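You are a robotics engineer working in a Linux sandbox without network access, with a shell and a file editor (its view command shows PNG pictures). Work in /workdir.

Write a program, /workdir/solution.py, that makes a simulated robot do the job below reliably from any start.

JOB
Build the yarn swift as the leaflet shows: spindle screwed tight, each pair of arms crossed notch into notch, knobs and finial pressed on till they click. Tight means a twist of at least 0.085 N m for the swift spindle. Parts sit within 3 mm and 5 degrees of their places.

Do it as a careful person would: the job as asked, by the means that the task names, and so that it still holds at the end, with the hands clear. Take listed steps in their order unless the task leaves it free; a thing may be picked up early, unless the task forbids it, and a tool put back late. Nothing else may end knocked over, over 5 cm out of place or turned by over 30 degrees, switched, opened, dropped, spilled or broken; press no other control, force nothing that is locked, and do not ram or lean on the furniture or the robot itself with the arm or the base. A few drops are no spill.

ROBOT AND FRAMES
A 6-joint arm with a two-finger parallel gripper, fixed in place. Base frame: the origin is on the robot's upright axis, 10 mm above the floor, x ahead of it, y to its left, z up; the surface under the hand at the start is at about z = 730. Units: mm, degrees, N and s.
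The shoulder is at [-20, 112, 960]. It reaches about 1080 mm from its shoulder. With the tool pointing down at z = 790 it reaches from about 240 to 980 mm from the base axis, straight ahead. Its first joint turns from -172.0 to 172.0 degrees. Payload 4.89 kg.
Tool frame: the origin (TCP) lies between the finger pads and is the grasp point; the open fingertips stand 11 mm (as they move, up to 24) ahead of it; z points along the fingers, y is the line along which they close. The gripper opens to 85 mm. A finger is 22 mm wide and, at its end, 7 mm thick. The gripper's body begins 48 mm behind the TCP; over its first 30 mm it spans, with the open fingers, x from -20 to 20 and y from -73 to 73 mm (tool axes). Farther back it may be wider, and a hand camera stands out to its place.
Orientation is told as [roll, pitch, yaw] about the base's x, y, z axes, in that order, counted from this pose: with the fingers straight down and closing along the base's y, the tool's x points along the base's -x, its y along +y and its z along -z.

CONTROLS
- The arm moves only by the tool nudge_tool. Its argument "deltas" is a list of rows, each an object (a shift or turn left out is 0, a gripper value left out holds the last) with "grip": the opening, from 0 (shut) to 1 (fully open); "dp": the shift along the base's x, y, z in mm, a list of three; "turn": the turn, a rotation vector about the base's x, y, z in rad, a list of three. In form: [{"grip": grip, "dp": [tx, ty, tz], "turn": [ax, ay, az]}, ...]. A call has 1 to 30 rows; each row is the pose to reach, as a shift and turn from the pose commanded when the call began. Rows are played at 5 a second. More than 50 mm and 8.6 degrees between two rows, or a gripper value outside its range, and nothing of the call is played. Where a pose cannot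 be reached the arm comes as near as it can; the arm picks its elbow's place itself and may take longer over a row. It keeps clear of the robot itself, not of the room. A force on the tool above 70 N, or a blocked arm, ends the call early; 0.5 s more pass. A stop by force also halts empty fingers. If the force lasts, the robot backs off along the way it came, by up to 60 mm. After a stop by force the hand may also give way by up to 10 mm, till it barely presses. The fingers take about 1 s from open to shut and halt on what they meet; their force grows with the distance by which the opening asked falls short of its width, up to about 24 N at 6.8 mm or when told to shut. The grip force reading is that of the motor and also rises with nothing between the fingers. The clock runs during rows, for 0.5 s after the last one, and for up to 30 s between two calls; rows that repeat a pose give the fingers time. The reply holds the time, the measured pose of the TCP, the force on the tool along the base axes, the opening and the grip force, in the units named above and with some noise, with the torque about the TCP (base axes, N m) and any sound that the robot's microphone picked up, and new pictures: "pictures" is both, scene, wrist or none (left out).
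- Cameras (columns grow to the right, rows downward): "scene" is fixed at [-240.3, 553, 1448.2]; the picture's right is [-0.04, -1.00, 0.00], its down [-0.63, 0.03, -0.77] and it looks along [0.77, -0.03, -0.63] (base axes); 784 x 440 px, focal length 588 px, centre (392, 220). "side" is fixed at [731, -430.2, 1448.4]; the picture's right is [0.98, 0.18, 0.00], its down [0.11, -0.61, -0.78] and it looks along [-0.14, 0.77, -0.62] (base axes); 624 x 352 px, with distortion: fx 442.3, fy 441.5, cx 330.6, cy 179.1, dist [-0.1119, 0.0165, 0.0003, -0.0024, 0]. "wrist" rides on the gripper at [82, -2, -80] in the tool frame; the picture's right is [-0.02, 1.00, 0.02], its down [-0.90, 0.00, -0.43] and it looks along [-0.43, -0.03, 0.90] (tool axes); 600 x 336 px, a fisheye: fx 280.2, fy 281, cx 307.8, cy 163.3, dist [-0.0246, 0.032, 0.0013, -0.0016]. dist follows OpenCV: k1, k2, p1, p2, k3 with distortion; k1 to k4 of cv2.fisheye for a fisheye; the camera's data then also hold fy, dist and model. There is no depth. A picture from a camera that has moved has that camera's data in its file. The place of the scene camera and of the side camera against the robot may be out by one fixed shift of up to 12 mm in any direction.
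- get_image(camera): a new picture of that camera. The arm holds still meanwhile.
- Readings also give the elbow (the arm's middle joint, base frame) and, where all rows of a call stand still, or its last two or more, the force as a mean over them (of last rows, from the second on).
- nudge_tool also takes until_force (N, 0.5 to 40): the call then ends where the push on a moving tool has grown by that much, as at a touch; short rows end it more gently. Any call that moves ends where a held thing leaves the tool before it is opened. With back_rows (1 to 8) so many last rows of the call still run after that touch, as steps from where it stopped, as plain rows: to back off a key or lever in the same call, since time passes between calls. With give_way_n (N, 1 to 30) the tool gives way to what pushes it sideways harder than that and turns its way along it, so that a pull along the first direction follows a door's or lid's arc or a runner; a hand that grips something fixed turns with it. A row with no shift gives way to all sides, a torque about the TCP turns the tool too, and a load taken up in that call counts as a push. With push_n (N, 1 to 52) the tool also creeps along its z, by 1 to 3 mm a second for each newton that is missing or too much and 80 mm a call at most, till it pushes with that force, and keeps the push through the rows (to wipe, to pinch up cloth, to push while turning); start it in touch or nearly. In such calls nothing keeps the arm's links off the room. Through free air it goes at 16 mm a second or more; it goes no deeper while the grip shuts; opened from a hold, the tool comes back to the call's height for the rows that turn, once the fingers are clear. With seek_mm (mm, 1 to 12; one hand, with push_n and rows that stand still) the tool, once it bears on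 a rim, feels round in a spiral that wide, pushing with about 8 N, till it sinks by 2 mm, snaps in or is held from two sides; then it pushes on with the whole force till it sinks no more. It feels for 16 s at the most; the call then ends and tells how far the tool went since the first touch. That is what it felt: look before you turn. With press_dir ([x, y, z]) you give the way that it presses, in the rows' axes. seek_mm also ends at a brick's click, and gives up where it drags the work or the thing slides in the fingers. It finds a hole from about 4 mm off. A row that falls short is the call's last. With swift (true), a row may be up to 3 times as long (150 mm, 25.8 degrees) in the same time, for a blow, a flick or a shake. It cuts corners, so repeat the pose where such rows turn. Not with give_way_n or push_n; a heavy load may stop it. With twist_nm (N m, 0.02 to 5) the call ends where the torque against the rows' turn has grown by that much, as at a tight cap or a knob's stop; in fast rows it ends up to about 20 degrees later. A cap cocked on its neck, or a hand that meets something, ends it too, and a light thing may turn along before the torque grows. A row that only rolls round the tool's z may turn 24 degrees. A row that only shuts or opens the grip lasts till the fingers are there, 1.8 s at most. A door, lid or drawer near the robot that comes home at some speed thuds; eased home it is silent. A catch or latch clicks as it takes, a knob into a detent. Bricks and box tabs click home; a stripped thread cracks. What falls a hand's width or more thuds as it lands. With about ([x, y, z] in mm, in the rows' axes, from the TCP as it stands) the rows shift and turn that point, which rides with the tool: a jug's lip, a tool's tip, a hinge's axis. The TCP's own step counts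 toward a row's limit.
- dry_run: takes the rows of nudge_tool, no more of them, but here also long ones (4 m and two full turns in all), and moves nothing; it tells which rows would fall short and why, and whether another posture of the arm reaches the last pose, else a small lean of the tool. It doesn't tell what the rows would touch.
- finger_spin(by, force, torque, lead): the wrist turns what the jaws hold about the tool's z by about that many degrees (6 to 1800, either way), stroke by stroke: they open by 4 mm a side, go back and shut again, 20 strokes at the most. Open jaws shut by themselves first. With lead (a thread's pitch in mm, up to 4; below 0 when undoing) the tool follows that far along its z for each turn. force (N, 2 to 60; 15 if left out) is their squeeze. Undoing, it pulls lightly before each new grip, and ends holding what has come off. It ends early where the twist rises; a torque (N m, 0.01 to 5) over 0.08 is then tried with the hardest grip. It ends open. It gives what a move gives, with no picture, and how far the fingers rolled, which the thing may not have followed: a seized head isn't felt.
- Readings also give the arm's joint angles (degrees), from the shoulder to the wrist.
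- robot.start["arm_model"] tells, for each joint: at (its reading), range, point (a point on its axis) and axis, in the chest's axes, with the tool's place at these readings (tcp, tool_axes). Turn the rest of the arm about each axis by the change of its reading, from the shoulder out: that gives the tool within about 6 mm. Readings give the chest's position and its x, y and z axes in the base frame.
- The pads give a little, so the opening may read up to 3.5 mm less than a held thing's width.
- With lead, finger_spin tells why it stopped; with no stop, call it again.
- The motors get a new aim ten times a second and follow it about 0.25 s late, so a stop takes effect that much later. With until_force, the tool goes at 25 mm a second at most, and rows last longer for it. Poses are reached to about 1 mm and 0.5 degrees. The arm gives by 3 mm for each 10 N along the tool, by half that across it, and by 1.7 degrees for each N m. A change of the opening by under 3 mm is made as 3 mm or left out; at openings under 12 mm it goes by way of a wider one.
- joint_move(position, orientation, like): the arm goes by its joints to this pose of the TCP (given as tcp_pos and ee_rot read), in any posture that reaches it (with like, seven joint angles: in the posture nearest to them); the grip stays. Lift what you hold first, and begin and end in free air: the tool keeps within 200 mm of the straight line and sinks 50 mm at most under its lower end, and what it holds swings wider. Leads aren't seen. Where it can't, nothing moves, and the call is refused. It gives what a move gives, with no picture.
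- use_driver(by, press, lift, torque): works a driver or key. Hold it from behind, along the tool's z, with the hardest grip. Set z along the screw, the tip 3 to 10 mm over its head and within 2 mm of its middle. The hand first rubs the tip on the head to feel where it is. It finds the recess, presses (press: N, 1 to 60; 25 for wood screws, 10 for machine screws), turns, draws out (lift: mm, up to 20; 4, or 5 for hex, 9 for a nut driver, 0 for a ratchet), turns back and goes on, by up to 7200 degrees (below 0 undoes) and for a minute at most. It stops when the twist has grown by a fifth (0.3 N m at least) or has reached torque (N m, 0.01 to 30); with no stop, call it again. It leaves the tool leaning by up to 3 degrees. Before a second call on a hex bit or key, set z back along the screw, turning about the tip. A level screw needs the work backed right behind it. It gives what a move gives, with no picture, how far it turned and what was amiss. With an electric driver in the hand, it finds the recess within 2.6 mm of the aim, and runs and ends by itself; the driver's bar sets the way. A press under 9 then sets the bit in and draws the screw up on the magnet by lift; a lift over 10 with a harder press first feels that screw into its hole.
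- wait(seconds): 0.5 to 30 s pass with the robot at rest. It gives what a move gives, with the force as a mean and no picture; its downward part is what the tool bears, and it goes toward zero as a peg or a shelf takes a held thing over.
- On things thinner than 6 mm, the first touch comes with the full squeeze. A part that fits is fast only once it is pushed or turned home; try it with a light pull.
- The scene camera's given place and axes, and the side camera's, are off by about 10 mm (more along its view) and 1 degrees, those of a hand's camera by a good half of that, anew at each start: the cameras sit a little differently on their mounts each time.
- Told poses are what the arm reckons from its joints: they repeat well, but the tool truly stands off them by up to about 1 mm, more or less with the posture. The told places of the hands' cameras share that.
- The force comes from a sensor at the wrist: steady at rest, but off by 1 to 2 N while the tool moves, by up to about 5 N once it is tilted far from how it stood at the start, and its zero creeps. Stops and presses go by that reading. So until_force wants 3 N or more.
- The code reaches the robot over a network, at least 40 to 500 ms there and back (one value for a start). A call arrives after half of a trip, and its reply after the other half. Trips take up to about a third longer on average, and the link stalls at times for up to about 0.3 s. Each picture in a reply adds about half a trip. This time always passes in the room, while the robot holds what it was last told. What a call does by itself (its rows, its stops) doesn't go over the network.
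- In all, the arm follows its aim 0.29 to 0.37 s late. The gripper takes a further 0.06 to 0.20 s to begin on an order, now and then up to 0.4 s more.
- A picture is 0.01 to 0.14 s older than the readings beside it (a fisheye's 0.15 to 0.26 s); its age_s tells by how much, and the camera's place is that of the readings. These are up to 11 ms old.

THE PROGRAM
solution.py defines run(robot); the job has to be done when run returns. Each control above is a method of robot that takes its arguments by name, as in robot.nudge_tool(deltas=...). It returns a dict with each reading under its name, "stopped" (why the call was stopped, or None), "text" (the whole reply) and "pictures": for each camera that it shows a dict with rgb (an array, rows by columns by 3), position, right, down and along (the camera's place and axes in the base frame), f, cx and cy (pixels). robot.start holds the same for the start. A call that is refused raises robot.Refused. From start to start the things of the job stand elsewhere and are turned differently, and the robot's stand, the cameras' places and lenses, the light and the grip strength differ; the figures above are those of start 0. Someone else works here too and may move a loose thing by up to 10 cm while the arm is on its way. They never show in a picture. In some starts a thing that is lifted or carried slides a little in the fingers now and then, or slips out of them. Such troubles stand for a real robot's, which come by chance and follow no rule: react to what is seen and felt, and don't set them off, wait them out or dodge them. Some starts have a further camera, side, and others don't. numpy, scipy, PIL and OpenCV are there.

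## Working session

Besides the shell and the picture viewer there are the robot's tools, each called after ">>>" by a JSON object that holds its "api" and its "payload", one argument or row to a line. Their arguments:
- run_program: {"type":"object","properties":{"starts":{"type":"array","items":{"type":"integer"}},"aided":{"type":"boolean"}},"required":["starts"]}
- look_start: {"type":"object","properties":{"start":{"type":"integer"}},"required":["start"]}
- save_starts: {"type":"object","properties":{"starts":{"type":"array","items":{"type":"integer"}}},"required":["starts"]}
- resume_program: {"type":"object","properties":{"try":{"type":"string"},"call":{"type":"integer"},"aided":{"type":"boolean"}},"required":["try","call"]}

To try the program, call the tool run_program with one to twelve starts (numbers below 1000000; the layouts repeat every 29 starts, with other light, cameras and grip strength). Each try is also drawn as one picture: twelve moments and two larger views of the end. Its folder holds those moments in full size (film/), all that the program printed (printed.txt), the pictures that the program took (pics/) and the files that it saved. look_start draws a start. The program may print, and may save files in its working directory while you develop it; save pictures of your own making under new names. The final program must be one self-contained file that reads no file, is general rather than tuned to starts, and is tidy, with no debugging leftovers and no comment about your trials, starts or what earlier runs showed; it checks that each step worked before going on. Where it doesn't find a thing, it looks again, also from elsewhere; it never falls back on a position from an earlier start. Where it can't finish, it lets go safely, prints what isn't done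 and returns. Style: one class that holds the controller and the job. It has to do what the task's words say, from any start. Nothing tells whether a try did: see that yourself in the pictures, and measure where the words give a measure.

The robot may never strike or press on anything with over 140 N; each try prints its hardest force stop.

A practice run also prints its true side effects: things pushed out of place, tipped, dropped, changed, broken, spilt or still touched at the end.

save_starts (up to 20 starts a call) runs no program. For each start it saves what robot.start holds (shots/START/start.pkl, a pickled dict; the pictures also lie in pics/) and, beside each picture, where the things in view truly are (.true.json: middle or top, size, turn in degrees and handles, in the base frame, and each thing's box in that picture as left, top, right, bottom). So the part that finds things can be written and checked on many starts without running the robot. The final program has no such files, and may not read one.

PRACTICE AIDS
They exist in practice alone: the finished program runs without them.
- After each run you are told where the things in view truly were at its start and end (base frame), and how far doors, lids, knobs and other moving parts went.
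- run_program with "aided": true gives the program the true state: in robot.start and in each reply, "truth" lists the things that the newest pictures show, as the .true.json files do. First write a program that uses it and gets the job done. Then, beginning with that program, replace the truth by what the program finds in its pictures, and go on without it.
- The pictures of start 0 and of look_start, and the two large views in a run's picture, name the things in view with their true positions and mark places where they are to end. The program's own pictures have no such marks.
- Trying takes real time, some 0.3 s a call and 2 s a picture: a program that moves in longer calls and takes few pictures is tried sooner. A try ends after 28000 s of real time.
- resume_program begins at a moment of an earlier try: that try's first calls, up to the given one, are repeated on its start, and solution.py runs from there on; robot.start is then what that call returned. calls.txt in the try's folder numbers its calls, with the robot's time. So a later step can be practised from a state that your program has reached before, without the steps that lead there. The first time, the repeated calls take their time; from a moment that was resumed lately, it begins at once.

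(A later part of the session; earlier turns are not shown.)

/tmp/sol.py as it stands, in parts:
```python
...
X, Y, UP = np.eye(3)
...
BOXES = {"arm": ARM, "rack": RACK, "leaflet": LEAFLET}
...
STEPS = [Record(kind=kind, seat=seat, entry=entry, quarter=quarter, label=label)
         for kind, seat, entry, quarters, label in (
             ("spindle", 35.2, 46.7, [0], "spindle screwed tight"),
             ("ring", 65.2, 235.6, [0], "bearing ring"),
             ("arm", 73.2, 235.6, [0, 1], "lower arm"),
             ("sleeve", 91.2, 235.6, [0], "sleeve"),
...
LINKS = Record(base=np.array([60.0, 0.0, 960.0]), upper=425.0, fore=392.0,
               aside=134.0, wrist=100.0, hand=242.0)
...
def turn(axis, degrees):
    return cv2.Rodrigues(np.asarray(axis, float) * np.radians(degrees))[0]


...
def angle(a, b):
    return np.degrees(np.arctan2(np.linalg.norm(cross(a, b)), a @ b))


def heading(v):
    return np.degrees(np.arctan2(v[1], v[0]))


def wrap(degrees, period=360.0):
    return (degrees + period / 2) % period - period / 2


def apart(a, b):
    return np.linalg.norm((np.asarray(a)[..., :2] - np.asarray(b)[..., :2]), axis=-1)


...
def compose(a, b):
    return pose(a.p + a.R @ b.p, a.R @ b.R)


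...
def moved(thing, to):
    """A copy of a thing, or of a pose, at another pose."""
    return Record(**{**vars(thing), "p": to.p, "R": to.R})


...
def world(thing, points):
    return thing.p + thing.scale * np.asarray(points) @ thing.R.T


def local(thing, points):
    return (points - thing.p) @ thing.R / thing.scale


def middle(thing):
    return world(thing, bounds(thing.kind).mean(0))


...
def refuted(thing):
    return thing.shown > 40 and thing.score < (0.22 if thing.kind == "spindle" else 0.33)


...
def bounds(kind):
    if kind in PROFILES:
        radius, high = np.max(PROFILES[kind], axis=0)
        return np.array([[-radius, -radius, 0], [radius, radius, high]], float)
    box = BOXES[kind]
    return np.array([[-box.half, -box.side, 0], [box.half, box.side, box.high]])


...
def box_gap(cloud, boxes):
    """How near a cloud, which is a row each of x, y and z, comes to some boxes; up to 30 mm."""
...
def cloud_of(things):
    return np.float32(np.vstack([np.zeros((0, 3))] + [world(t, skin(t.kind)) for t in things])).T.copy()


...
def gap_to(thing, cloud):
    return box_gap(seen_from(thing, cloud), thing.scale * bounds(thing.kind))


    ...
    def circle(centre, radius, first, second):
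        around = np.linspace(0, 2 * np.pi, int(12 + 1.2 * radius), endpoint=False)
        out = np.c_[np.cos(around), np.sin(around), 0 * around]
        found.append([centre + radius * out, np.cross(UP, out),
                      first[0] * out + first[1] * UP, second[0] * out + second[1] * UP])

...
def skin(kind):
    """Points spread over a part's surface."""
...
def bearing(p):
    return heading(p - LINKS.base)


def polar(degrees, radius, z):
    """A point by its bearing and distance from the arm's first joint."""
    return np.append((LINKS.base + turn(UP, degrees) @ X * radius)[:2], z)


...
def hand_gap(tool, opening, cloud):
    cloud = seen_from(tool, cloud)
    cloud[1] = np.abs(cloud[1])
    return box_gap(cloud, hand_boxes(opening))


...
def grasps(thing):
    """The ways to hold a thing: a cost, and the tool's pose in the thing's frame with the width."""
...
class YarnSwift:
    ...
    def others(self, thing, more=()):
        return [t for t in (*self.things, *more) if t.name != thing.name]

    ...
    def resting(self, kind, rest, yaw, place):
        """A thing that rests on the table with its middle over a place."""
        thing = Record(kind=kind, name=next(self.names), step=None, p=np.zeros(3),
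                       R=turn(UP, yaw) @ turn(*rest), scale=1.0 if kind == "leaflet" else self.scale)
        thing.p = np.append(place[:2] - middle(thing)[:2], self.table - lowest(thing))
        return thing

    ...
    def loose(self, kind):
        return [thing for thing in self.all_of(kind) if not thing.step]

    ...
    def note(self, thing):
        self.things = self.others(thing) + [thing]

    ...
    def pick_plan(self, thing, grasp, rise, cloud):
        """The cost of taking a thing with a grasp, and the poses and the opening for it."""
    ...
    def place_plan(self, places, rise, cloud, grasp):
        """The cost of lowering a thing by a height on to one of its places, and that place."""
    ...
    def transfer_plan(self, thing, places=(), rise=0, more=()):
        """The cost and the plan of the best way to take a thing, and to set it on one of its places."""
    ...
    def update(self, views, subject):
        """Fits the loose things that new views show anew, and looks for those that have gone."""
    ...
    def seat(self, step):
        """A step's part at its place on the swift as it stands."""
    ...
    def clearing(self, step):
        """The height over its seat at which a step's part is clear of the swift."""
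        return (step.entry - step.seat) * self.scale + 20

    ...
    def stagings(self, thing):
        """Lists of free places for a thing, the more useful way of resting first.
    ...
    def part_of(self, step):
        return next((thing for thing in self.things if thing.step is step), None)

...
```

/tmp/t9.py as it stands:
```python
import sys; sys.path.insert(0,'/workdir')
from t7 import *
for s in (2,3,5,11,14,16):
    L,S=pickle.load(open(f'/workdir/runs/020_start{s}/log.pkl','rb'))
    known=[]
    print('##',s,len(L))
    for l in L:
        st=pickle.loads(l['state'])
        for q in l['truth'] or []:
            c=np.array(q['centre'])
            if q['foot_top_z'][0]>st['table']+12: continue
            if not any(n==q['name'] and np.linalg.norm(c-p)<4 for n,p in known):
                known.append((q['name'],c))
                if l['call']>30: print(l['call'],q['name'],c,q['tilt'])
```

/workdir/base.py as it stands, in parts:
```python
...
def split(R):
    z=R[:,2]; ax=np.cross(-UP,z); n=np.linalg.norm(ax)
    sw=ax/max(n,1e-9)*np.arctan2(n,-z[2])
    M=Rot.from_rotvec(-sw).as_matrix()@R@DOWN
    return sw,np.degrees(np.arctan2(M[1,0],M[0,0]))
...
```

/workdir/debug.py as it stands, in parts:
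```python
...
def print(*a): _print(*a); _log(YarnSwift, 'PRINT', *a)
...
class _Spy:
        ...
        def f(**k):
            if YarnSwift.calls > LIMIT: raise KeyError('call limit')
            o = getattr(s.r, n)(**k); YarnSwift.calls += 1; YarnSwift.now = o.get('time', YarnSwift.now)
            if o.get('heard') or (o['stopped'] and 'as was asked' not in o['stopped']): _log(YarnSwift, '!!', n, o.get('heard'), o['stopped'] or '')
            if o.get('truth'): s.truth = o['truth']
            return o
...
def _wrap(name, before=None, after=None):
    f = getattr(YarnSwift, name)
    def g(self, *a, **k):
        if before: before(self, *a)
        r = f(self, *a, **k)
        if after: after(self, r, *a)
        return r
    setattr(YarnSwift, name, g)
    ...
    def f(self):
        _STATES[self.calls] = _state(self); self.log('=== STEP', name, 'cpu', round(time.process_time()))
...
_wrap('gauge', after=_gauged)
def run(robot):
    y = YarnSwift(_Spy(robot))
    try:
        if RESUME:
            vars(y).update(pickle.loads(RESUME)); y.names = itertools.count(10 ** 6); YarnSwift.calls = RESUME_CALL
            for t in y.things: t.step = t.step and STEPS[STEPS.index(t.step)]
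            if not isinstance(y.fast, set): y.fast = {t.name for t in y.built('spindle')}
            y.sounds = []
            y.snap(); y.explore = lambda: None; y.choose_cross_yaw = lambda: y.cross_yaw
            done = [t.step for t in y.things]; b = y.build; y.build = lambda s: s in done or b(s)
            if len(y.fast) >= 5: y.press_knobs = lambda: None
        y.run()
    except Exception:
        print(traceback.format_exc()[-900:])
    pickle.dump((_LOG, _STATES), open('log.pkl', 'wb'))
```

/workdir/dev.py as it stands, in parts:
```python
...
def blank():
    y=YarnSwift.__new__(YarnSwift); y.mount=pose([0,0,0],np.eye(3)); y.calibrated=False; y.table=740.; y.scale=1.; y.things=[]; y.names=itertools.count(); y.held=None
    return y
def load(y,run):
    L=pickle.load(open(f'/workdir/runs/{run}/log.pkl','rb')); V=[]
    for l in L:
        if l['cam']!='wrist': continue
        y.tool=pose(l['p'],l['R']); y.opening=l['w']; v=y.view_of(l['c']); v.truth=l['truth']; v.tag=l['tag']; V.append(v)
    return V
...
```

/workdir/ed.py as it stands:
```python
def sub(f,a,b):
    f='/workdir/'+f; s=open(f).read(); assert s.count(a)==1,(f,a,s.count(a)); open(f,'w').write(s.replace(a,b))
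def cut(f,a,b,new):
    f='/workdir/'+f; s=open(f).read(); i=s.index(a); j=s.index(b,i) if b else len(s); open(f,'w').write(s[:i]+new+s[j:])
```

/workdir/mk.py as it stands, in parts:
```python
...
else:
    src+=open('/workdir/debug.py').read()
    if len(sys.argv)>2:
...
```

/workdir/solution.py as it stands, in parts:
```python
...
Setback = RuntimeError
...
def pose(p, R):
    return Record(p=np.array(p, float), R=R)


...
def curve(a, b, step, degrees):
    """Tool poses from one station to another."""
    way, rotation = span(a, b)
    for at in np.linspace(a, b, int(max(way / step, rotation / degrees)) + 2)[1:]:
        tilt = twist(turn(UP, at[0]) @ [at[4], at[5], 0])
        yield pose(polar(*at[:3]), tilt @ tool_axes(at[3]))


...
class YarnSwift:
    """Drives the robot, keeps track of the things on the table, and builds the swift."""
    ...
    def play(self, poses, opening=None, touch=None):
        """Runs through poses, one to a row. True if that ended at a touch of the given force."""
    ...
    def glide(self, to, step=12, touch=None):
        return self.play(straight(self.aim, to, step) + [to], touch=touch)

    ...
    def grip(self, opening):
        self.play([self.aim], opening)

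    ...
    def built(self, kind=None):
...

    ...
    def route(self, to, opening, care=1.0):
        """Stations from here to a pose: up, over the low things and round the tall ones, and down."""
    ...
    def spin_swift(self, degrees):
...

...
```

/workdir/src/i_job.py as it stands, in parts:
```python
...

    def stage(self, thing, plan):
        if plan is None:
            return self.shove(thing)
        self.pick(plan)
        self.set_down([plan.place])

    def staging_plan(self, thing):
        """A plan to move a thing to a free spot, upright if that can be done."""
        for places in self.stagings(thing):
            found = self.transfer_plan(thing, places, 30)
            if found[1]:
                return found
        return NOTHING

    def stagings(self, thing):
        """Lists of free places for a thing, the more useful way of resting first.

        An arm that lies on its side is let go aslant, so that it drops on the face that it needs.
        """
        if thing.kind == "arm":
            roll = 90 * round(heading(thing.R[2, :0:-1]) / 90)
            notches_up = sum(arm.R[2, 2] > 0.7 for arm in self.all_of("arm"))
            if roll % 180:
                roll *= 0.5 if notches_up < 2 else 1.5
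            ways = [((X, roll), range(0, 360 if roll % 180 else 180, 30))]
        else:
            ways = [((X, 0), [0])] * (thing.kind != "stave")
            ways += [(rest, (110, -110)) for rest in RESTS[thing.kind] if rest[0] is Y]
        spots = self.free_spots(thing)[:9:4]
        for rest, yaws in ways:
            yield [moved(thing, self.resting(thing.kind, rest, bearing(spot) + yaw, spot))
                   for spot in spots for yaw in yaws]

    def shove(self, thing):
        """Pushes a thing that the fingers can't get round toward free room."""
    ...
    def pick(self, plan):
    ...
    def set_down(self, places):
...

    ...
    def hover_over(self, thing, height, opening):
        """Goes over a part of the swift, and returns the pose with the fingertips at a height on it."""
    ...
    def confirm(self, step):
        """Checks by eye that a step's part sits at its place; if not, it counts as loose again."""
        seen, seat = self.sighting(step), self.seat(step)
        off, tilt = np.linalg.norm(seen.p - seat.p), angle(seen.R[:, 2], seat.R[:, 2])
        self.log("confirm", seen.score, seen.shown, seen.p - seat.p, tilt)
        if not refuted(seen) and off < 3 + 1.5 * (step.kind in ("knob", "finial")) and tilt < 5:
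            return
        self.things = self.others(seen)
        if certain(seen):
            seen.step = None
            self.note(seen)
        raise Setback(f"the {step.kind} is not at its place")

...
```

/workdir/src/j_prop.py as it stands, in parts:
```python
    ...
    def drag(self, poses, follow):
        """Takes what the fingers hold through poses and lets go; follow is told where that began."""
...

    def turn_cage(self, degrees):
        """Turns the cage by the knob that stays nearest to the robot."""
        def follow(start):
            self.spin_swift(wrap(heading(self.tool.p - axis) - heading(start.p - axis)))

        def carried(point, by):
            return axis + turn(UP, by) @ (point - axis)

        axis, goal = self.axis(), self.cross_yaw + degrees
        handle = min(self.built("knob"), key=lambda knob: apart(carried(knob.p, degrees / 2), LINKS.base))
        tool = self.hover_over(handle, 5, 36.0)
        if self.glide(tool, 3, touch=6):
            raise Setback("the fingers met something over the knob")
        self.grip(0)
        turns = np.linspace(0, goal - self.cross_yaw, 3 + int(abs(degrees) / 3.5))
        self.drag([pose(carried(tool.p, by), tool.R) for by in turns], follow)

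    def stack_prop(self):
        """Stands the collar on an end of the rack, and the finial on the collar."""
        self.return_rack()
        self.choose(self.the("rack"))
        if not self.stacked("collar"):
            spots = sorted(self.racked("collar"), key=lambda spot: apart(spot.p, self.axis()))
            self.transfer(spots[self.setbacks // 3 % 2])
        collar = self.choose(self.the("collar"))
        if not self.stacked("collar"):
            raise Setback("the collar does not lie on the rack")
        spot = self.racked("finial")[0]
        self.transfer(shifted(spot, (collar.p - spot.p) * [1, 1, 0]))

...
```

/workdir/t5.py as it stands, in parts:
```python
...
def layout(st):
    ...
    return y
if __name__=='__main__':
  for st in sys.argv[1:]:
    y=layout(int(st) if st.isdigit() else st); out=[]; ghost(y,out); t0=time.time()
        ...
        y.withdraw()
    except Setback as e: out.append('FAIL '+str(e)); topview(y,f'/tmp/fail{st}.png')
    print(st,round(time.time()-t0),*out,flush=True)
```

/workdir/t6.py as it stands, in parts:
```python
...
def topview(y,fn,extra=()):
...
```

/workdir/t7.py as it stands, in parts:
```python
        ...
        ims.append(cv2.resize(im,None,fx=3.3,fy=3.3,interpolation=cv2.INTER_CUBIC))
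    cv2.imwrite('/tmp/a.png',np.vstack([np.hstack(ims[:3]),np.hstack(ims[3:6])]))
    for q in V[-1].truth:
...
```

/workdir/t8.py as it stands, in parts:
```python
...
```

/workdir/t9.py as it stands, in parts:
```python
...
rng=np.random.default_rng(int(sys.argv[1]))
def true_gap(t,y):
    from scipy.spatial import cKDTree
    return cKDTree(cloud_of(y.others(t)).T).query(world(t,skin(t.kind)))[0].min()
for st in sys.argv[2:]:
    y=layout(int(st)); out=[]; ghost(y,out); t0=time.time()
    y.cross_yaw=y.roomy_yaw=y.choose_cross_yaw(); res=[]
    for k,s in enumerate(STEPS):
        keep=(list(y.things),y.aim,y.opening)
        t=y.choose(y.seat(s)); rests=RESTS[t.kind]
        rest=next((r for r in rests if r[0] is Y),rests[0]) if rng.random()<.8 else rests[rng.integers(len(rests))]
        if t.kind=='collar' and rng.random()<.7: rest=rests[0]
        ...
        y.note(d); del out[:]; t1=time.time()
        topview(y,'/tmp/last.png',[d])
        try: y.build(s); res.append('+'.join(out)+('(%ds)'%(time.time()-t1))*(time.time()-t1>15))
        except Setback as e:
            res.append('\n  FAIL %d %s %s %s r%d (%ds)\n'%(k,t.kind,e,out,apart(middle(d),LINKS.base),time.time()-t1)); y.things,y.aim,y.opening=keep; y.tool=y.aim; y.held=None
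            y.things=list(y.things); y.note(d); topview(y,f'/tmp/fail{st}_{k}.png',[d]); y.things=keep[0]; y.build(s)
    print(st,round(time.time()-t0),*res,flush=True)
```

```bash
cd /workdir && python3 - <<'EOF'
from ed import *
cut('t9.py',"            res.append('\\n  FAIL","    print(st,round","""            res.append('\\n  FAIL %d %s %s %s r%d (%ds)\\n'%(k,t.kind,e,out,apart(middle(d),LINKS.base),time.time()-t1)); y.aim,y.opening=keep[1:]; y.tool=y.aim
            topview(y,f'/tmp/fail{st}_{k}.png',y.loose(t.kind))
            pickle.dump({k:v for k,v in vars(y).items() if not callable(v) and k not in('names','robot','view')},open(f'/tmp/fail{st}_{k}.pkl','wb'))
            if not y.held: y.things=y.others(y.loose(t.kind)[0])
            y.held=None; y.note(y.seat(s)); y.fast.add(y.part_of(s).name)
""")
sub('t9.py',"res=[]\n","""res=[]
    def settle(*a):
        for t in y.loose('arm'):
            if .3<abs(t.R[2,2])<.9: y.note(moved(t,y.resting('arm',(X,0 if t.R[2,2]>0 else 180),heading(t.R[:,0]),middle(t))))
    y.update=settle
""")
sub('t9.py',"        topview(y,'/tmp/last.png',[d])\n","")
EOF
export OMP_NUM_THREADS=1 OPENBLAS_NUM_THREADS=1; (timeout 570 python3 t9.py 1 1 2 3 5 6 10 > /tmp/o1 2>&1 &  timeout 570 python3 t9.py 2 13 14 16 18 19 22 > /tmp/o2 2>&1; wait); cat /tmp/o1 /tmp/o2
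```

```text
1 48 sp:24/3+sp:47/46+sp:0/0 ri:34/34 ar:0/0 ar:0/0 
  FAIL 4 sleeve the hand has no free path ['sl:44/46'] r831 (5s)
 st:0/0 st:0/0 st:44/46 st:36/54g2 ar:0/45+ar:0/0 
  FAIL 10 arm the hand has no free path ['ar:34/54'] r760 (1s)
 kn:0/0 kn:0/0 kn:20/20+kn:36/54 kn:44/46 co:34/34 fi:44/46+P0
2 48 sp:47/46+sp:0/0 ri:34/34 ar:0/0g4 ar:0/0 sl:42/54g2 st:24/24 st:0/0 
  FAIL 7 stave the hand can't get at the stave ['SHOVE'] r832 (3s)
 
  FAIL 8 stave the hand can't get at the stave ['SHOVE', 'SHOVE'] r813 (4s)
 ar:0/45+ar:0/0 ar:0/44+ar:0/0 kn:24/24 kn:0/0 kn:44/46 kn:36/54 co:0/0 fi:37/54+P0
3 47 SHOVE+sp:47/46+sp:0/0 ri:34/34 ar:0/0 ar:23/24g5 sl:37/54 st:0/0 st:0/0 st:44/46 st:52/38 ar:0/45+ar:0/0 ar:0/44+ar:0/0 kn:20/20+kn:52/38 kn:18/18+kn:44/46 kn:0/0 
  FAIL 14 knob the hand can't get at the knob ['SHOVE'] r970 (0s)
 co:12/12 
  FAIL 16 finial the hand can't get at the finial ['SHOVE'] r762 (1s)

5 43 sp:39/54+sp:0/0 ri:34/34 ar:0/0 ar:0/0 sl:0/0 st:0/0 st:44/45 st:52/38 st:0/0+st:44/46 ar:0/45+ar:0/0 ar:0/44+ar:0/0 kn:11/12 kn:0/0 kn:20/20+kn:37/54 
  FAIL 14 knob no grasp suits the knob ['kn:20/20', 'kn:0/0', 'kn:0/0', 'kn:0/0', 'kn:0/0'] r780 (5s)
 
  FAIL 15 collar the hand can't get at the collar ['SHOVE'] r524 (3s)
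 fi:44/46+P0
6 44 sp:45/54g4+sp:0/0 ri:34/34 ar:0/0 ar:0/0 sl:44/46 st:0/0 st:0/0 st:0/0+st:44/46 st:36/53g4 ar:0/45+ar:0/0 ar:24/49g4+ar:0/0 kn:0/0 kn:11/12 kn:44/46 
  FAIL 14 knob the hand can't get at the knob ['SHOVE'] r861 (1s)
 co:12/12 fi:46/45+fi:37/54+P0
10 46 sp:16/16+sp:28/16+sp:47/46+sp:0/0 ri:34/34 ar:0/0 ar:0/0 
  FAIL 4 sleeve the sleeve is not at its place ['sl:45/45'] r909 (1s)
 st:0/0 st:0/0 st:20/20+st:44/46 st:0/0+st:44/46 ar:0/45+ar:0/0 ar:0/44+ar:0/0 kn:0/0 kn:44/46 kn:45/45+kn:44/46 
  FAIL 14 knob the hand can't get at the knob ['SHOVE'] r1094 (0s)
 co:0/0 
  FAIL 16 finial the hand can't get at the finial ['SHOVE'] r761 (3s)

13 41 sp:39/54+sp:0/0 ri:34/34 ar:0/0 ar:0/0 
  FAIL 4 sleeve the sleeve is not at its place ['sl:45/44'] r539 (1s)
 st:11/11 st:44/46 st:0/0+st:44/46 
  FAIL 8 stave the hand can't get at the stave ['SHOVE'] r993 (1s)
 ar:0/45+ar:0/0 SHOVE+ar:24/49+ar:0/0 kn:12/11 kn:0/0 SHOVE+kn:20/20+kn:44/46 SHOVE+kn:23/20+kn:45/46 co:12/12 SHOVE+fi:44/46+P0
14 38 sp:47/46+sp:0/0 ri:34/34 ar:0/0g4 ar:0/0 
  FAIL 4 sleeve the sleeve is not at its place ['sl:45/44'] r563 (1s)
 st:0/0 st:0/0 st:36/54 st:20/20+st:44/46 ar:0/45+ar:0/0 ar:0/44+ar:0/0 kn:24/24 kn:0/0 kn:0/0+kn:36/54 
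  FAIL 14 knob the hand can't get at the knob ['SHOVE'] r710 (1s)
 co:0/0 fi:44/46+P0
16 37 sp:32/21g4+sp:47/46+sp:0/0 ri:34/34 ar:0/0 ar:0/0 sl:44/46 st:0/0 st:0/0 st:44/46 st:20/20+st:44/46 ar:0/45+ar:0/0 ar:0/44+ar:0/0 kn:12/12 kn:0/0 kn:36/54g4 kn:37/54g4 co:42/54 fi:44/46+P0
18 36 sp:39/54+sp:0/0 ri:34/34 ar:12/12 ar:0/0 sl:37/54 st:0/0 st:0/0 st:44/46 st:45/45+st:44/46 ar:0/45+ar:0/0 ar:0/44+ar:0/0 kn:0/0 kn:0/0 
  FAIL 13 knob the hand can't get at the knob ['SHOVE'] r992 (2s)
 kn:0/0+kn:44/46 co:0/0 fi:46/46+fi:37/54+P0
19 44 sp:0/0 ri:34/34 ar:0/0 ar:0/0 
  FAIL 4 sleeve the sleeve is not at its place ['sl:45/45'] r550 (1s)
 st:0/0 st:0/0 st:20/20+st:44/46 st:44/46 ar:0/45+ar:0/0 ar:0/44+ar:0/0 kn:0/0 kn:12/12 
  FAIL 13 knob the hand can't get at the knob ['SHOVE'] r640 (1s)
 
  FAIL 14 knob the hand can't get at the knob ['SHOVE'] r625 (1s)
 co:0/0 
  FAIL 16 finial the hand can't get at the finial ['SHOVE'] r849 (2s)

22 55 
  FAIL 0 spindle the hand can't get at the spindle ['SHOVE', 'SHOVE', 'SHOVE'] r925 (24s)
 ri:34/34 ar:0/0 ar:0/0 
  FAIL 4 sleeve the sleeve is not at its place ['sl:45/45'] r836 (1s)
 st:11/12 st:0/0 st:0/0+st:44/46 st:0/0g4+st:44/46 ar:0/45+ar:0/0 ar:0/44+ar:0/0 kn:24/24 kn:0/0 kn:52/38g2 kn:44/46 co:0/0 fi:0/0+fi:44/46+P0
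```

```bash
cd /workdir && python3 - <<'EOF'
from ed import *
sub('src/i_job.py','''        off, tilt = np.linalg.norm(seen.p - seat.p), angle(seen.R[:, 2], seat.R[:, 2])
        self.log("confirm", seen.score, seen.shown, seen.p - seat.p, tilt)
        if not refuted(seen) and off < 3 + 1.5 * (step.kind in ("knob", "finial")) and tilt < 5:''','''        off, tilt = np.linalg.norm(middle(seen) - middle(seat)), wrap(angle(seen.R[:, 2], seat.R[:, 2]), 180)
        self.log("confirm", seen.score, seen.shown, middle(seen) - middle(seat), tilt)
        if not refuted(seen) and off < 3 + 1.5 * (step.kind in ("knob", "finial")) and abs(tilt) < 5:''')
EOF
cat > /tmp/t11.py <<'EOF'
import sys; sys.path.insert(0,'/workdir')
from t5 import *
ims=[]
for n in sys.argv[1:]:
    y=blank(); vars(y).update(pickle.load(open(f'/tmp/fail{n}.pkl','rb')))
    kind=STEPS[int(n.split('_')[1])].kind; t=y.loose(kind)[-1]; c=middle(t)
    im=np.full((300,300,3),255,np.uint8); Rz=turn(UP,bearing(c))
    for o in y.things:
        q=(world(o,skin(o.kind))-c)@Rz
        for u,z in zip(np.int32(150-q[:,1::-1]*.7),q[:,2]): cv2.circle(im,tuple(map(int,u)),1,(0,0,255) if o is t else (200,int(min(max(z,0)*2,230)),0),-1)
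    cv2.putText(im,n,(5,20),0,.6,(0,0,0)); im[0]=im[:,0]=0; ims.append(im)
while len(ims)%5: ims.append(ims[0]*0)
cv2.imwrite('/tmp/a.png',np.vstack([np.hstack(ims[i:i+5]) for i in range(0,len(ims),5)]))
EOF
python3 /tmp/t11.py 2_7 2_8 3_14 3_16 5_14 5_15 6_14 10_16 13_8 14_14 18_13 19_13 19_14 19_16 22_0
```

```text
(no output)
```

View /tmp/a.png

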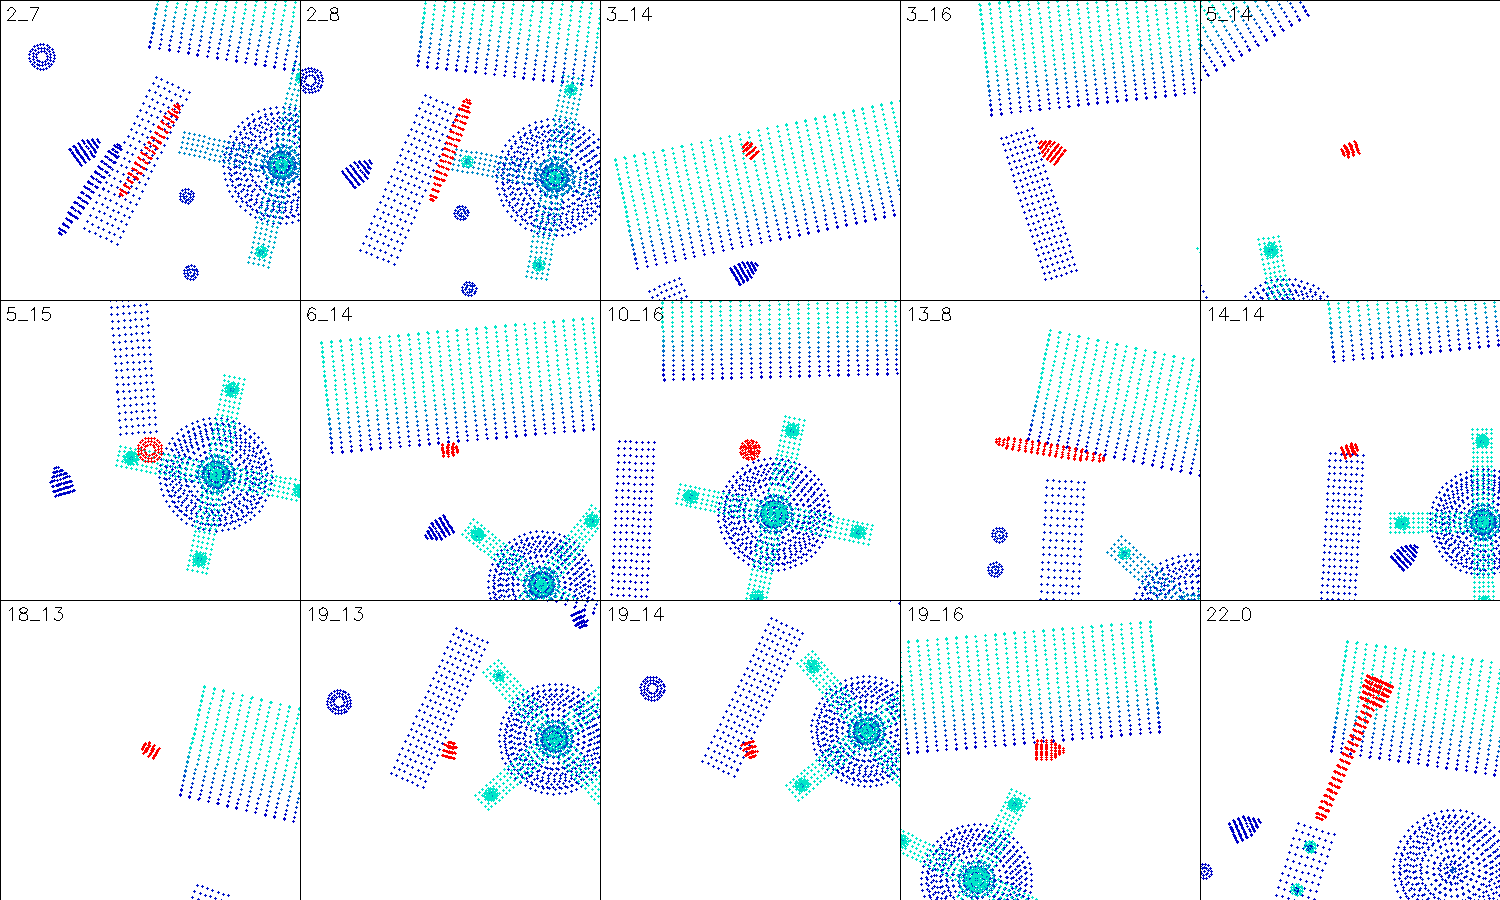

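```bash
cd /workdir && python3 - <<'EOF'
from ed import *
cut('t9.py',"def true_gap","for st in","""def true_gap(t,y):
    P=world(t,skin(t.kind)); g=30
    for o in y.others(t):
        if o.kind=='leaflet':
            q=local(o,P); g=min(g,box_gap(np.float32(q.T),[[-222,-170,-200],[222,158,1]]))
        elif o.kind in BOXES: g=min(g,gap_to(o,np.float32(P.T)))
        else:
            q=local(o,P); r,_,h=bounds(o.kind)[1]; g=min(g,np.maximum(np.hypot(q[:,0],q[:,1])-r,np.maximum(-q[:,2],q[:,2]-h)).min())
    return g+2.7
""")
EOF
cat > /tmp/t12.py <<'EOF'
import sys; sys.path.insert(0,'/workdir')
from t5 import *
def get(n):
    y=layout(int(n.split('_')[0])); v=y.view; vars(y).update(pickle.load(open(f'/tmp/fail{n}.pkl','rb'))); out=[]; 
    for t in y.things: t.step = t.step and STEPS[STEPS.index(t.step)]
    return y,STEPS[int(n.split('_')[1])]
if __name__=='__main__':
    y,s=get('5_14'); t=y.loose('knob')[0]; seat=y.seat(s)
    print(apart(seat.p,LINKS.base), y.transfer_plan(t,[seat],y.clearing(s))[0])
    for pl in y.stagings(t): print([p.p for p in pl], y.transfer_plan(t,pl,30)[0])
    cloud=cloud_of(y.others(t))
    for c,g in sorted(grasps(t),key=lambda p:p[0])[:14]:
        print(round(c,1),round(angle(g.R[:,2],-UP)),hand_gap(compose(t,g),g.width+16,cloud_of([t])),y.pick_plan(t,g,10,cloud)[0],y.place_plan([seat],30,cloud,g)[0])
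    print(heading(t.R[:,2])-bearing(t.p),apart(t.p,LINKS.base))
    for yaw in range(-180,180,15):
        print(yaw,[round(y.transfer_plan(moved(t,y.resting('knob',(Y,90),bearing(p)+yaw,p)),[seat],30)[0],1) for p in (t.p,polar(bearing(t.p),520,0),polar(bearing(t.p),750,0))],end='; ')
EOF
python3 /tmp/t12.py | sed 's/np.float64//g'
```

```text
513.5090078327657 inf
[array([ 680.75, -429.76,  750.53]), array([ 649.26, -472.02,  750.53]), array([ 481.81, -447.55,  750.53])] inf
[array([ 678.05, -440.05,  759.95]), array([ 689.43, -423.62,  759.95]), array([ 645.85, -482.09,  759.95]), array([ 658.34, -466.49,  759.95]), array([ 477.03, -457.05,  759.95]), array([ 491.57, -443.34,  759.95])] 0.974493816997406
0.0 38 8.232852935791016 inf 0.5293880404550889
0.0 38 8.232852935791016 inf 0.5003229780974519
0.0 135 8.232873916625977 inf inf
0.0 72 8.232881546020508 inf inf
0.0 90 8.232853889465332 inf inf
0.0 54 8.232881546020508 inf 1.272898436670007
0.0 46 8.232854843139648 inf 0.7324416638650114
0.0 110 8.232879638671875 inf inf
0.0 46 8.232854843139648 inf 0.8895938731312952
0.0 110 8.232879638671875 inf inf
0.0 54 8.232881546020508 inf 1.0088065296343594
0.0 72 8.232881546020508 inf inf
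0.0 135 8.232873916625977 inf inf
0.0 90 8.232853889465332 inf inf
110.75452427049865 758.7022165704101
-180 [inf, inf, inf]; -165 [inf, inf, inf]; -150 [inf, inf, inf]; -135 [(2.9), inf, (2.9)]; -120 [(2.3), inf, (2.3)]; -105 [(2.3), inf, (2.3)]; -90 [(2.3), inf, (2.3)]; -75 [(2.3), inf, (2.3)]; -60 [(2.4), inf, (2.3)]; -45 [(2.5), inf, (2.5)]; -30 [(3.1), inf, (2.9)]; -15 [inf, (4.7), inf]; 0 [inf, (4.6), inf]; 15 [inf, inf, (3.6)]; 30 [(3.1), inf, (2.8)]; 45 [(2.5), inf, (2.5)]; 60 [(2.3), inf, (2.3)]; 75 [(2.3), inf, (2.3)]; 90 [(2.9), inf, (3.2)]; 105 [inf, inf, inf]; 120 [inf, inf, inf]; 135 [inf, inf, inf]; 150 [inf, inf, inf]; 165 [inf, inf, inf]; 
```

```bash
cd /workdir && python3 - <<'EOF'
from ed import *
sub('src/i_job.py','(110, -110)','(70, -85)')
sub('t9.py',"""        except Setback as e:
""","""        except Setback as e:
            import traceback; Lc=[f.f_locals for f,_ in traceback.walk_tb(e.__traceback__)][-1]
            for q in Lc.get('ends',[]): res.append('\\n   %s %.1f %s'%(q.at,q.gap,''.join(str(int(q.free.get(tuple(v),2))) for v in q.vias)))
""")
EOF
export OMP_NUM_THREADS=1 OPENBLAS_NUM_THREADS=1; rm /tmp/fail*; (timeout 570 python3 t9.py 1 1 2 3 5 6 10 > /tmp/o1 2>&1 &  timeout 570 python3 t9.py 2 13 14 16 18 19 22 > /tmp/o2 2>&1; wait); cat /tmp/o1 /tmp/o2 | grep -E "FAIL|^   |Error"
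```

```text
  FAIL 14 knob the hand can't get at the knob ['SHOVE'] r699 (1s)
  FAIL 7 stave the hand can't get at the stave ['SHOVE'] r878 (2s)
  FAIL 8 stave the hand can't get at the stave ['SHOVE', 'SHOVE'] r871 (4s)
  FAIL 14 knob no grasp suits the knob ['SHOVE', 'SHOVE', 'SHOVE', 'SHOVE', 'SHOVE'] r1045 (4s)
   [ 13.42 849.96 891.98 -77.11  -0.28   0.  ] -3.0 00000000000000000000000000000000000 
   [-22.86 484.8  919.59 -54.23  -0.15  -0.24] 0.8 22222222222222222222222222222222222 
  FAIL 0 spindle the hand has no free path [] r817 (0s)
  FAIL 8 stave the hand can't get at the stave ['SHOVE', 'SHOVE', 'SHOVE'] r609 (7s)
  FAIL 14 knob the hand can't get at the knob ['SHOVE'] r759 (1s)
  FAIL 16 finial the hand can't get at the finial ['SHOVE'] r855 (1s)
  FAIL 8 stave the hand can't get at the stave ['SHOVE'] r984 (1s)
  FAIL 14 knob the hand can't get at the knob ['SHOVE', 'SHOVE'] r658 (3s)
   [ 14.01 535.31 830.1   21.47   0.05  -0.42] 0.8 00000000000000000000000000000000000 
   [ -4.88 603.91 820.42 -44.93   0.41  -0.77] 0.8 22222222222222222222222222222222222 
  FAIL 10 arm the hand has no free path ['ar:24/49'] r619 (2s)
  FAIL 16 finial the hand can't get at the finial ['SHOVE', 'SHOVE'] r932 (2s)
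  FAIL 8 stave the hand can't get at the stave ['SHOVE'] r776 (1s)
  FAIL 14 knob the hand can't get at the knob ['SHOVE'] r753 (1s)
```

```bash
cd /workdir && python3 /tmp/t11.py $(ls /tmp/fail*.pkl | sed 's/.*fail//; s/.pkl//' | grep -v -E '_0$|_10$')
```

```text
(no output)
```

View /tmp/a.png

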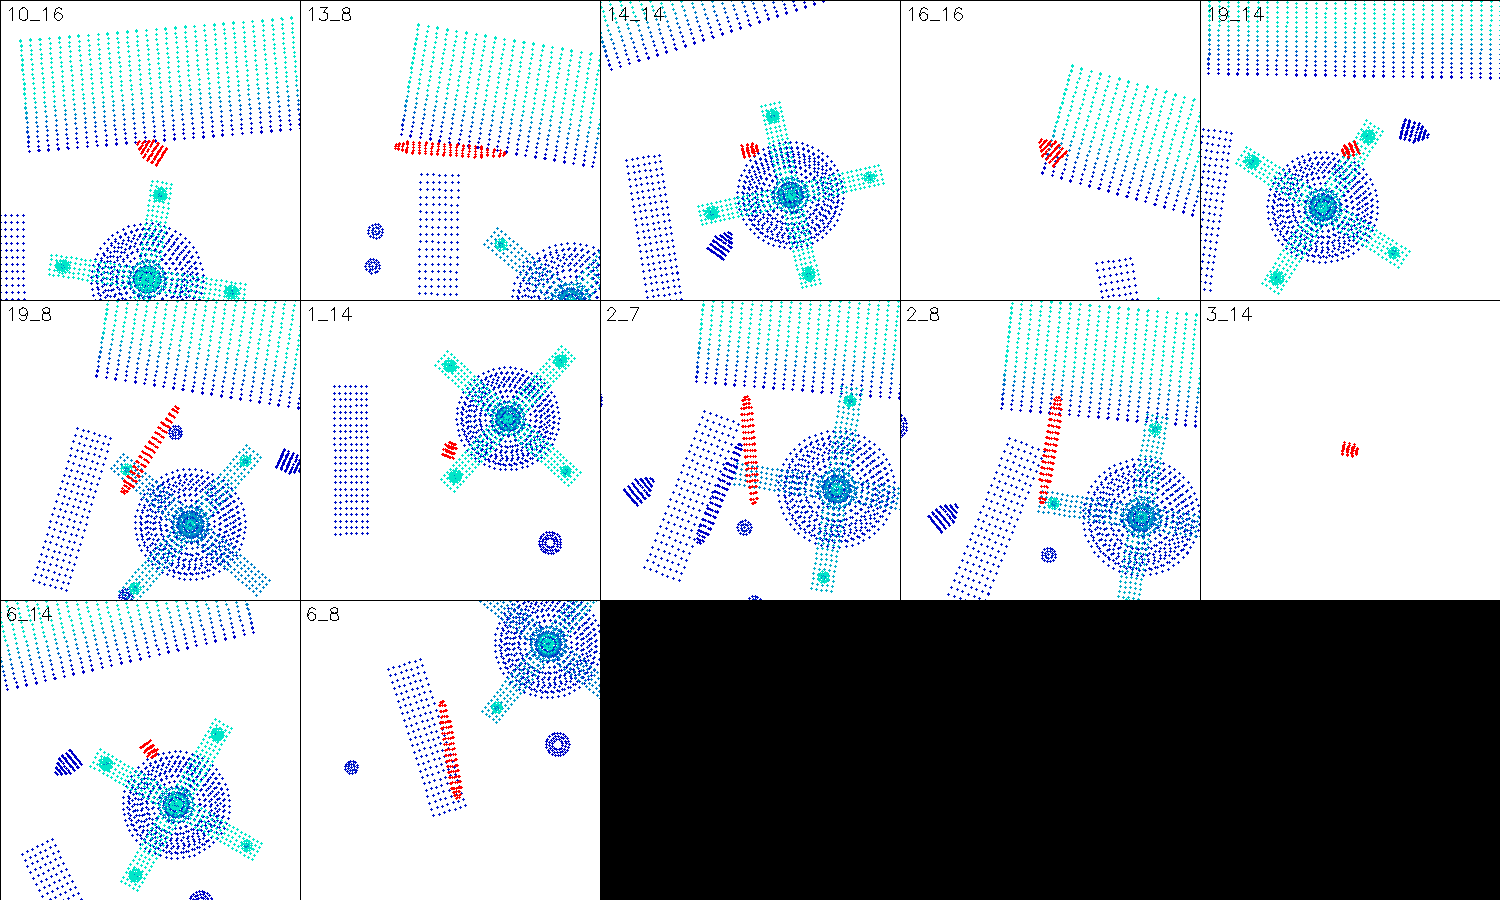

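```bash
cd /workdir && python3 - <<'EOF'
from ed import *
cut('src/i_job.py','    def stage(self, thing, plan):','    def staging_plan','''    def stage(self, thing, plan):
        """Moves a thing to a handier spot; if there is no plan for that, the cage first makes way."""
        outward = middle(thing) - self.axis()
        shaded = not plan and self.built("stave") and np.linalg.norm(outward) < 260
        if shaded:
            self.turn_cage(wrap(heading(outward) + 45 + 15 * (self.setbacks % 3 - 1) - self.cross_yaw, 90))
            plan = self.staging_plan(thing)[1]
        if plan:
            self.pick(plan)
            self.set_down([plan.place])
        else:
            self.shove(thing)
        if shaded:
            self.turn_cage(wrap(self.roomy_yaw - self.cross_yaw, 90))

''')
sub('src/i_job.py','45 + 15 * (self.setbacks % 3 - 1) -','(45, 30, 60)[self.setbacks % 3] -')
cut('src/j_prop.py','    def turn_cage(self, degrees):','    def stack_prop','''    def turn_cage(self, degrees):
        """Turns the cage by the knob, or the stave's tip, that stays nearest to the robot."""
        def follow(start):
            self.spin_swift(wrap(heading(self.tool.p - axis) - heading(start.p - axis)))

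        def carried(point, by):
            return axis + turn(UP, by) @ (point - axis)

        if abs(degrees) < 3:
            return
        axis, goal = self.axis(), self.cross_yaw + degrees
        handle = min(self.built("stave") + self.built("knob"),
                     key=lambda part: apart(carried(part.p, degrees / 2), LINKS.base) - part.p[2] / 10)
        tool = self.hover_over(handle, 5 if handle.kind == "knob" else 136, 36.0)
        if self.glide(tool, 3, touch=6):
            raise Setback(f"the fingers met something over the {handle.kind}")
        self.grip(0)
        turns = np.linspace(0, goal - self.cross_yaw, 3 + int(abs(degrees) / 3.5))
        self.drag([pose(carried(tool.p, by), tool.R) for by in turns], follow)

''')
sub('debug.py',"def run(robot):","""DROPS = {}
_travel = YarnSwift.travel; _picks = {}; _rng = np.random.default_rng()
def _picked(s, r, p):
    k = p.thing.kind; _picks[k] = _picks.get(k, 0) + 1; _picks['drop'] = _picks[k] in DROPS.get(k, ())
_wrap('pick', after=_picked)
def _clumsy(self, to, opening=None):
    if self.held and _picks.pop('drop', 0):
        st = self.route(to, self.opening); poses = [q for a, b in zip(st, st[1:]) for q in curve(a, b, 30, 7)]
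        self.play(poses[:_rng.integers(3, 9)]); self.grip(self.opening + 12)
        try: self.grip(0)
        except Setback: pass
        raise Setback('PRACTICE DROP of the %s at %s' % (self.held.kind, self.tool.p))
    return _travel(self, to, opening)
YarnSwift.travel = _clumsy
def run(robot):""")
sub('debug.py',"            y.sounds = []\n","            y.sounds = []; y.roomy_yaw = y.roomy_yaw or y.cross_yaw\n")
EOF
export OMP_NUM_THREADS=1 OPENBLAS_NUM_THREADS=1; rm /tmp/fail*; (timeout 570 python3 t9.py 1 1 2 3 5 6 10 > /tmp/o1 2>&1 &  timeout 570 python3 t9.py 2 13 14 16 18 19 22 > /tmp/o2 2>&1; wait); cat /tmp/o1 /tmp/o2 | grep -E "FAIL|Error"; python3 mk.py; echo "DROPS={'spindle':(2,),'arm':(2,),'sleeve':(1,),'stave':(2,4),'knob':(1,4),'collar':(1,),'finial':(3,)}; LIMIT=1500" >> solution.py
```

```text
  FAIL 14 knob the hand can't get at the knob ['SHOVE', 'SHOVE'] r699 (3s)
  FAIL 7 stave the hand can't get at the stave ['SHOVE'] r878 (3s)
  FAIL 8 stave the hand can't get at the stave ['SHOVE'] r871 (2s)
  FAIL 15 collar the hand can't get at the collar ['SHOVE'] r1146 (0s)
  FAIL 16 finial the hand can't get at the finial ['SHOVE'] r1013 (0s)
  FAIL 16 finial the hand can't get at the finial ['SHOVE'] r825 (1s)
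  FAIL 8 stave the hand can't get at the stave ['SHOVE'] r984 (1s)
  FAIL 14 knob the hand can't get at the knob ['SHOVE'] r658 (2s)
  FAIL 10 arm the hand has no free path ['ar:24/49'] r619 (2s)
  FAIL 16 finial the hand can't get at the finial ['SHOVE', 'SHOVE'] r932 (2s)
  FAIL 14 knob the hand can't get at the knob ['SHOVE'] r753 (2s)
2080 lines
```

>>> {"api": "run_program", "payload": {
  "starts": [17,21],
  "aided": true
}}

```text
start 17: the program ran to its end; ended at 3980 s after 1475 calls; force stops 0; side effects: none; picture: runs/024_start17/film.png
truly, at the start (base frame, mm): stone foot middle [747.0, 378.0, 761.0], turned -142.0 degrees; bearing ring middle [611.0, 251.0, 741.0], turned 87.0 degrees; cross arm middle [789.0, 194.0, 746.0], turned 35.0 degrees; cross arm middle [754.0, 107.0, 746.0], turned 32.0 degrees; cross arm middle [970.0, 143.0, 746.0], turned 27.0 degrees; cross arm middle [1037.0, 109.0, 746.0], turned 23.0 degrees; cane sleeve middle [364.0, 352.0, 788.0], turned -10.0 degrees; cane stave middle [536.0, 437.0, 817.0], turned 64.0 degrees; cane stave middle [587.0, 473.0, 817.0], turned -50.0 degrees; cane stave middle [639.0, 508.0, 817.0], turned -146.0 degrees; cane stave middle [690.0, 544.0, 817.0], turned 155.0 degrees; top collar middle [458.0, 457.0, 743.0], turned 116.0 degrees; swift spindle middle [517.0, 628.0, 750.0], turned -82.0 degrees; stave knob middle [577.0, 206.0, 747.0], turned 128.0 degrees; stave knob middle [756.0, 549.0, 747.0], turned 13.0 degrees; stave knob middle [547.0, 348.0, 747.0], turned 81.0 degrees
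truly, at the end (base frame, mm): stone foot middle [747.0, 378.0, 761.0], turned -142.0 degrees; bearing ring middle [748.0, 378.0, 808.0], turned 82.0 degrees; cross arm middle [748.0, 378.0, 822.0], turned -89.0 degrees; cross arm middle [748.0, 378.0, 822.0], turned 3.0 degrees; cross arm middle [747.0, 378.0, 944.0], turned 91.0 degrees; cross arm middle [747.0, 378.0, 944.0], turned 3.0 degrees; cane sleeve middle [747.0, 378.0, 883.0], turned -100.0 degrees; cane stave middle [749.0, 251.0, 890.0], turned -7.0 degrees; cane stave middle [621.0, 370.0, 890.0], turned -24.0 degrees; cane stave middle [874.0, 385.0, 890.0], turned -179.0 degrees; cane stave middle [746.0, 504.0, 890.0], turned 177.0 degrees; top collar middle [689.0, 543.0, 764.0], turned -162.0 degrees; swift spindle middle [747.0, 378.0, 877.0], turned -68.0 degrees; stave knob middle [749.0, 251.0, 967.0], turned 110.0 degrees; stave knob middle [874.0, 385.0, 967.0], turned 115.0 degrees; stave knob middle [746.0, 504.0, 967.0], turned -155.0 degrees
Setback: PRACTICE DROP of the spindle at [ 273.3  502.  1021.6].
Setback: PRACTICE DROP of the arm at [700.5 110.2 909.4].
Setback: PRACTICE DROP of the sleeve at [ 506.8  389.5 1021.4].
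Setback: PRACTICE DROP of the stave at [628.1 342.4 974.3].
Setback: PRACTICE DROP of the stave at [642.2 450.5 969.7].
Setback: the stave is not at its place.
Setback: PRACTICE DROP of the knob at [641.1 397.8 909.7].
Setback: the hand can't get at the knob.
Setback: the hand can't get at the knob.
Setback: PRACTICE DROP of the knob at [600.7 428.6 873.8].
Setback: PRACTICE DROP of the collar at [496.2 506.5 883. ].
Setback: the finial is no longer where it was seen.
Setback: the finial is no longer where it was seen.
Setback: the finial is no longer where it was seen.
Setback: the finial is no longer where it was seen.
Setback: the finial is no longer where it was seen.
Setback: the finial is no longer where it was seen.
Setback: the finial is not where it was seen.
Not done: knobs pressed on, prop cleared away, collar, finial pressed on

start 21: the program ran to its end; ended at 3954 s after 1501 calls; force stops 0; side effects: none; picture: runs/024_start21/film.png
truly, at the start (base frame, mm): stone foot middle [577.0, 464.0, 754.0], turned 65.0 degrees; bearing ring middle [557.0, 799.0, 734.0], turned 69.0 degrees; cross arm middle [464.0, 227.0, 739.0], turned -34.0 degrees; cross arm middle [669.0, 311.0, 739.0], turned 51.0 degrees; cross arm middle [773.0, 239.0, 739.0], turned 36.0 degrees; cross arm middle [874.0, 176.0, 739.0], turned 36.0 degrees; cane sleeve middle [218.0, 485.0, 782.0], turned 11.0 degrees; cane stave middle [339.0, 487.0, 810.0], turned -60.0 degrees; cane stave middle [376.0, 537.0, 810.0], turned 42.0 degrees; cane stave middle [413.0, 587.0, 810.0], turned -85.0 degrees; cane stave middle [450.0, 637.0, 810.0], turned -150.0 degrees; top collar middle [394.0, 702.0, 736.0], turned -11.0 degrees; swift spindle middle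 [228.0, 694.0, 744.0], turned 138.0 degrees; stave knob middle [348.0, 394.0, 741.0], turned -63.0 degrees; stave knob middle [273.0, 381.0, 741.0], turned 86.0 degrees; stave knob middle [265.0, 329.0, 741.0], turned -43.0 degrees
truly, at the end (base frame, mm): stone foot middle [577.0, 464.0, 754.0], turned 65.0 degrees; bearing ring middle [578.0, 464.0, 802.0], turned 69.0 degrees; cross arm middle [578.0, 464.0, 815.0], turned -36.0 degrees; cross arm middle [578.0, 464.0, 815.0], turned -123.0 degrees; cross arm middle [578.0, 464.0, 937.0], turned -35.0 degrees; cross arm middle [578.0, 464.0, 937.0], turned -123.0 degrees; cane sleeve middle [578.0, 464.0, 876.0], turned 43.0 degrees; cane stave middle [510.0, 358.0, 883.0], turned 26.0 degrees; cane stave middle [476.0, 537.0, 883.0], turned -70.0 degrees; cane stave middle [647.0, 570.0, 883.0], turned 80.0 degrees; cane stave middle [681.0, 391.0, 883.0], turned 16.0 degrees; top collar middle [577.0, 464.0, 952.0], turned 36.0 degrees; swift spindle middle [577.0, 464.0, 870.0], turned 58.0 degrees; stave knob middle [681.0, 391.0, 958.0], turned -179.0 degrees; stave knob middle [476.0, 537.0, 958.0], turned -7.0 degrees; stave knob middle [510.0, 358.0, 958.0], turned -152.0 degrees
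Setback: PRACTICE DROP of the spindle at [ 287.9  584.3 1096.2].
Setback: stopped in row 6: the held thing left the tool; the commanded pose is now the measured one.
Setback: PRACTICE DROP of the arm at [597.6 308.3 930.9].
Setback: PRACTICE DROP of the sleeve at [ 300.6  500.6 1009.4].
Setback: PRACTICE DROP of the stave at [367.7 415.4 956.6].
Setback: PRACTICE DROP of the stave at [469.1 526.7 966.2].
Setback: the stave is not at its place.
Setback: stopped in row 5: the held thing left the tool; the commanded pose is now the measured one.
Setback: PRACTICE DROP of the knob at [447.  438.8 957.1].
Setback: PRACTICE DROP of the knob at [293.4 596.  911.4].
Setback: PRACTICE DROP of the collar at [392.7 700.  876.5].
Setback: PRACTICE DROP of the finial at [260.6 526.5 889.6].
Setback: no finial is to be seen.
Setback: the arm fell short of its aim.
Setback: the arm fell short of its aim.
Setback: the arm fell short of its aim.
Setback: the arm fell short of its aim.
"solution.py", line 1334, in hunt
    self.look_closer(self.search(self.table_plan(self.survey(aside, slant))))
                                                 ~~~~~~~~~~~^^^^^^^^^^^^^^
  File "solution.py", line 1276, in survey
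    self.travel(poses[0], None if self.held else FULL_OPENING)
    ~~~~~~~~~~~^^^^^^^^^^^^^^^^^^^^^^^^^^^^^^^^^^^^^^^^^^^^^^^
  File "solution.py", line 2063, in _clumsy
    return _travel(self, to, opening)
  File "solution.py", line 673, in travel
    self.play(poses, opening)
    ~~~~~~~~~^^^^^^^^^^^^^^^^
  File "solution.py", line 630, in play
    stopped = self.read(self.robot.nudge_tool(deltas=rows, **guard))
                        ~~~~~~~~~~~~~~~~~~~~~^^^^^^^^^^^^^^^^^^^^^^
  File "solution.py", line 2004, in f
    if YarnSwift.calls > LIMIT: raise KeyError('call limit')
                                ^^^^^^^^^^^^^^^^^^^^^^^^^^^^
KeyError: 'call limit'
```

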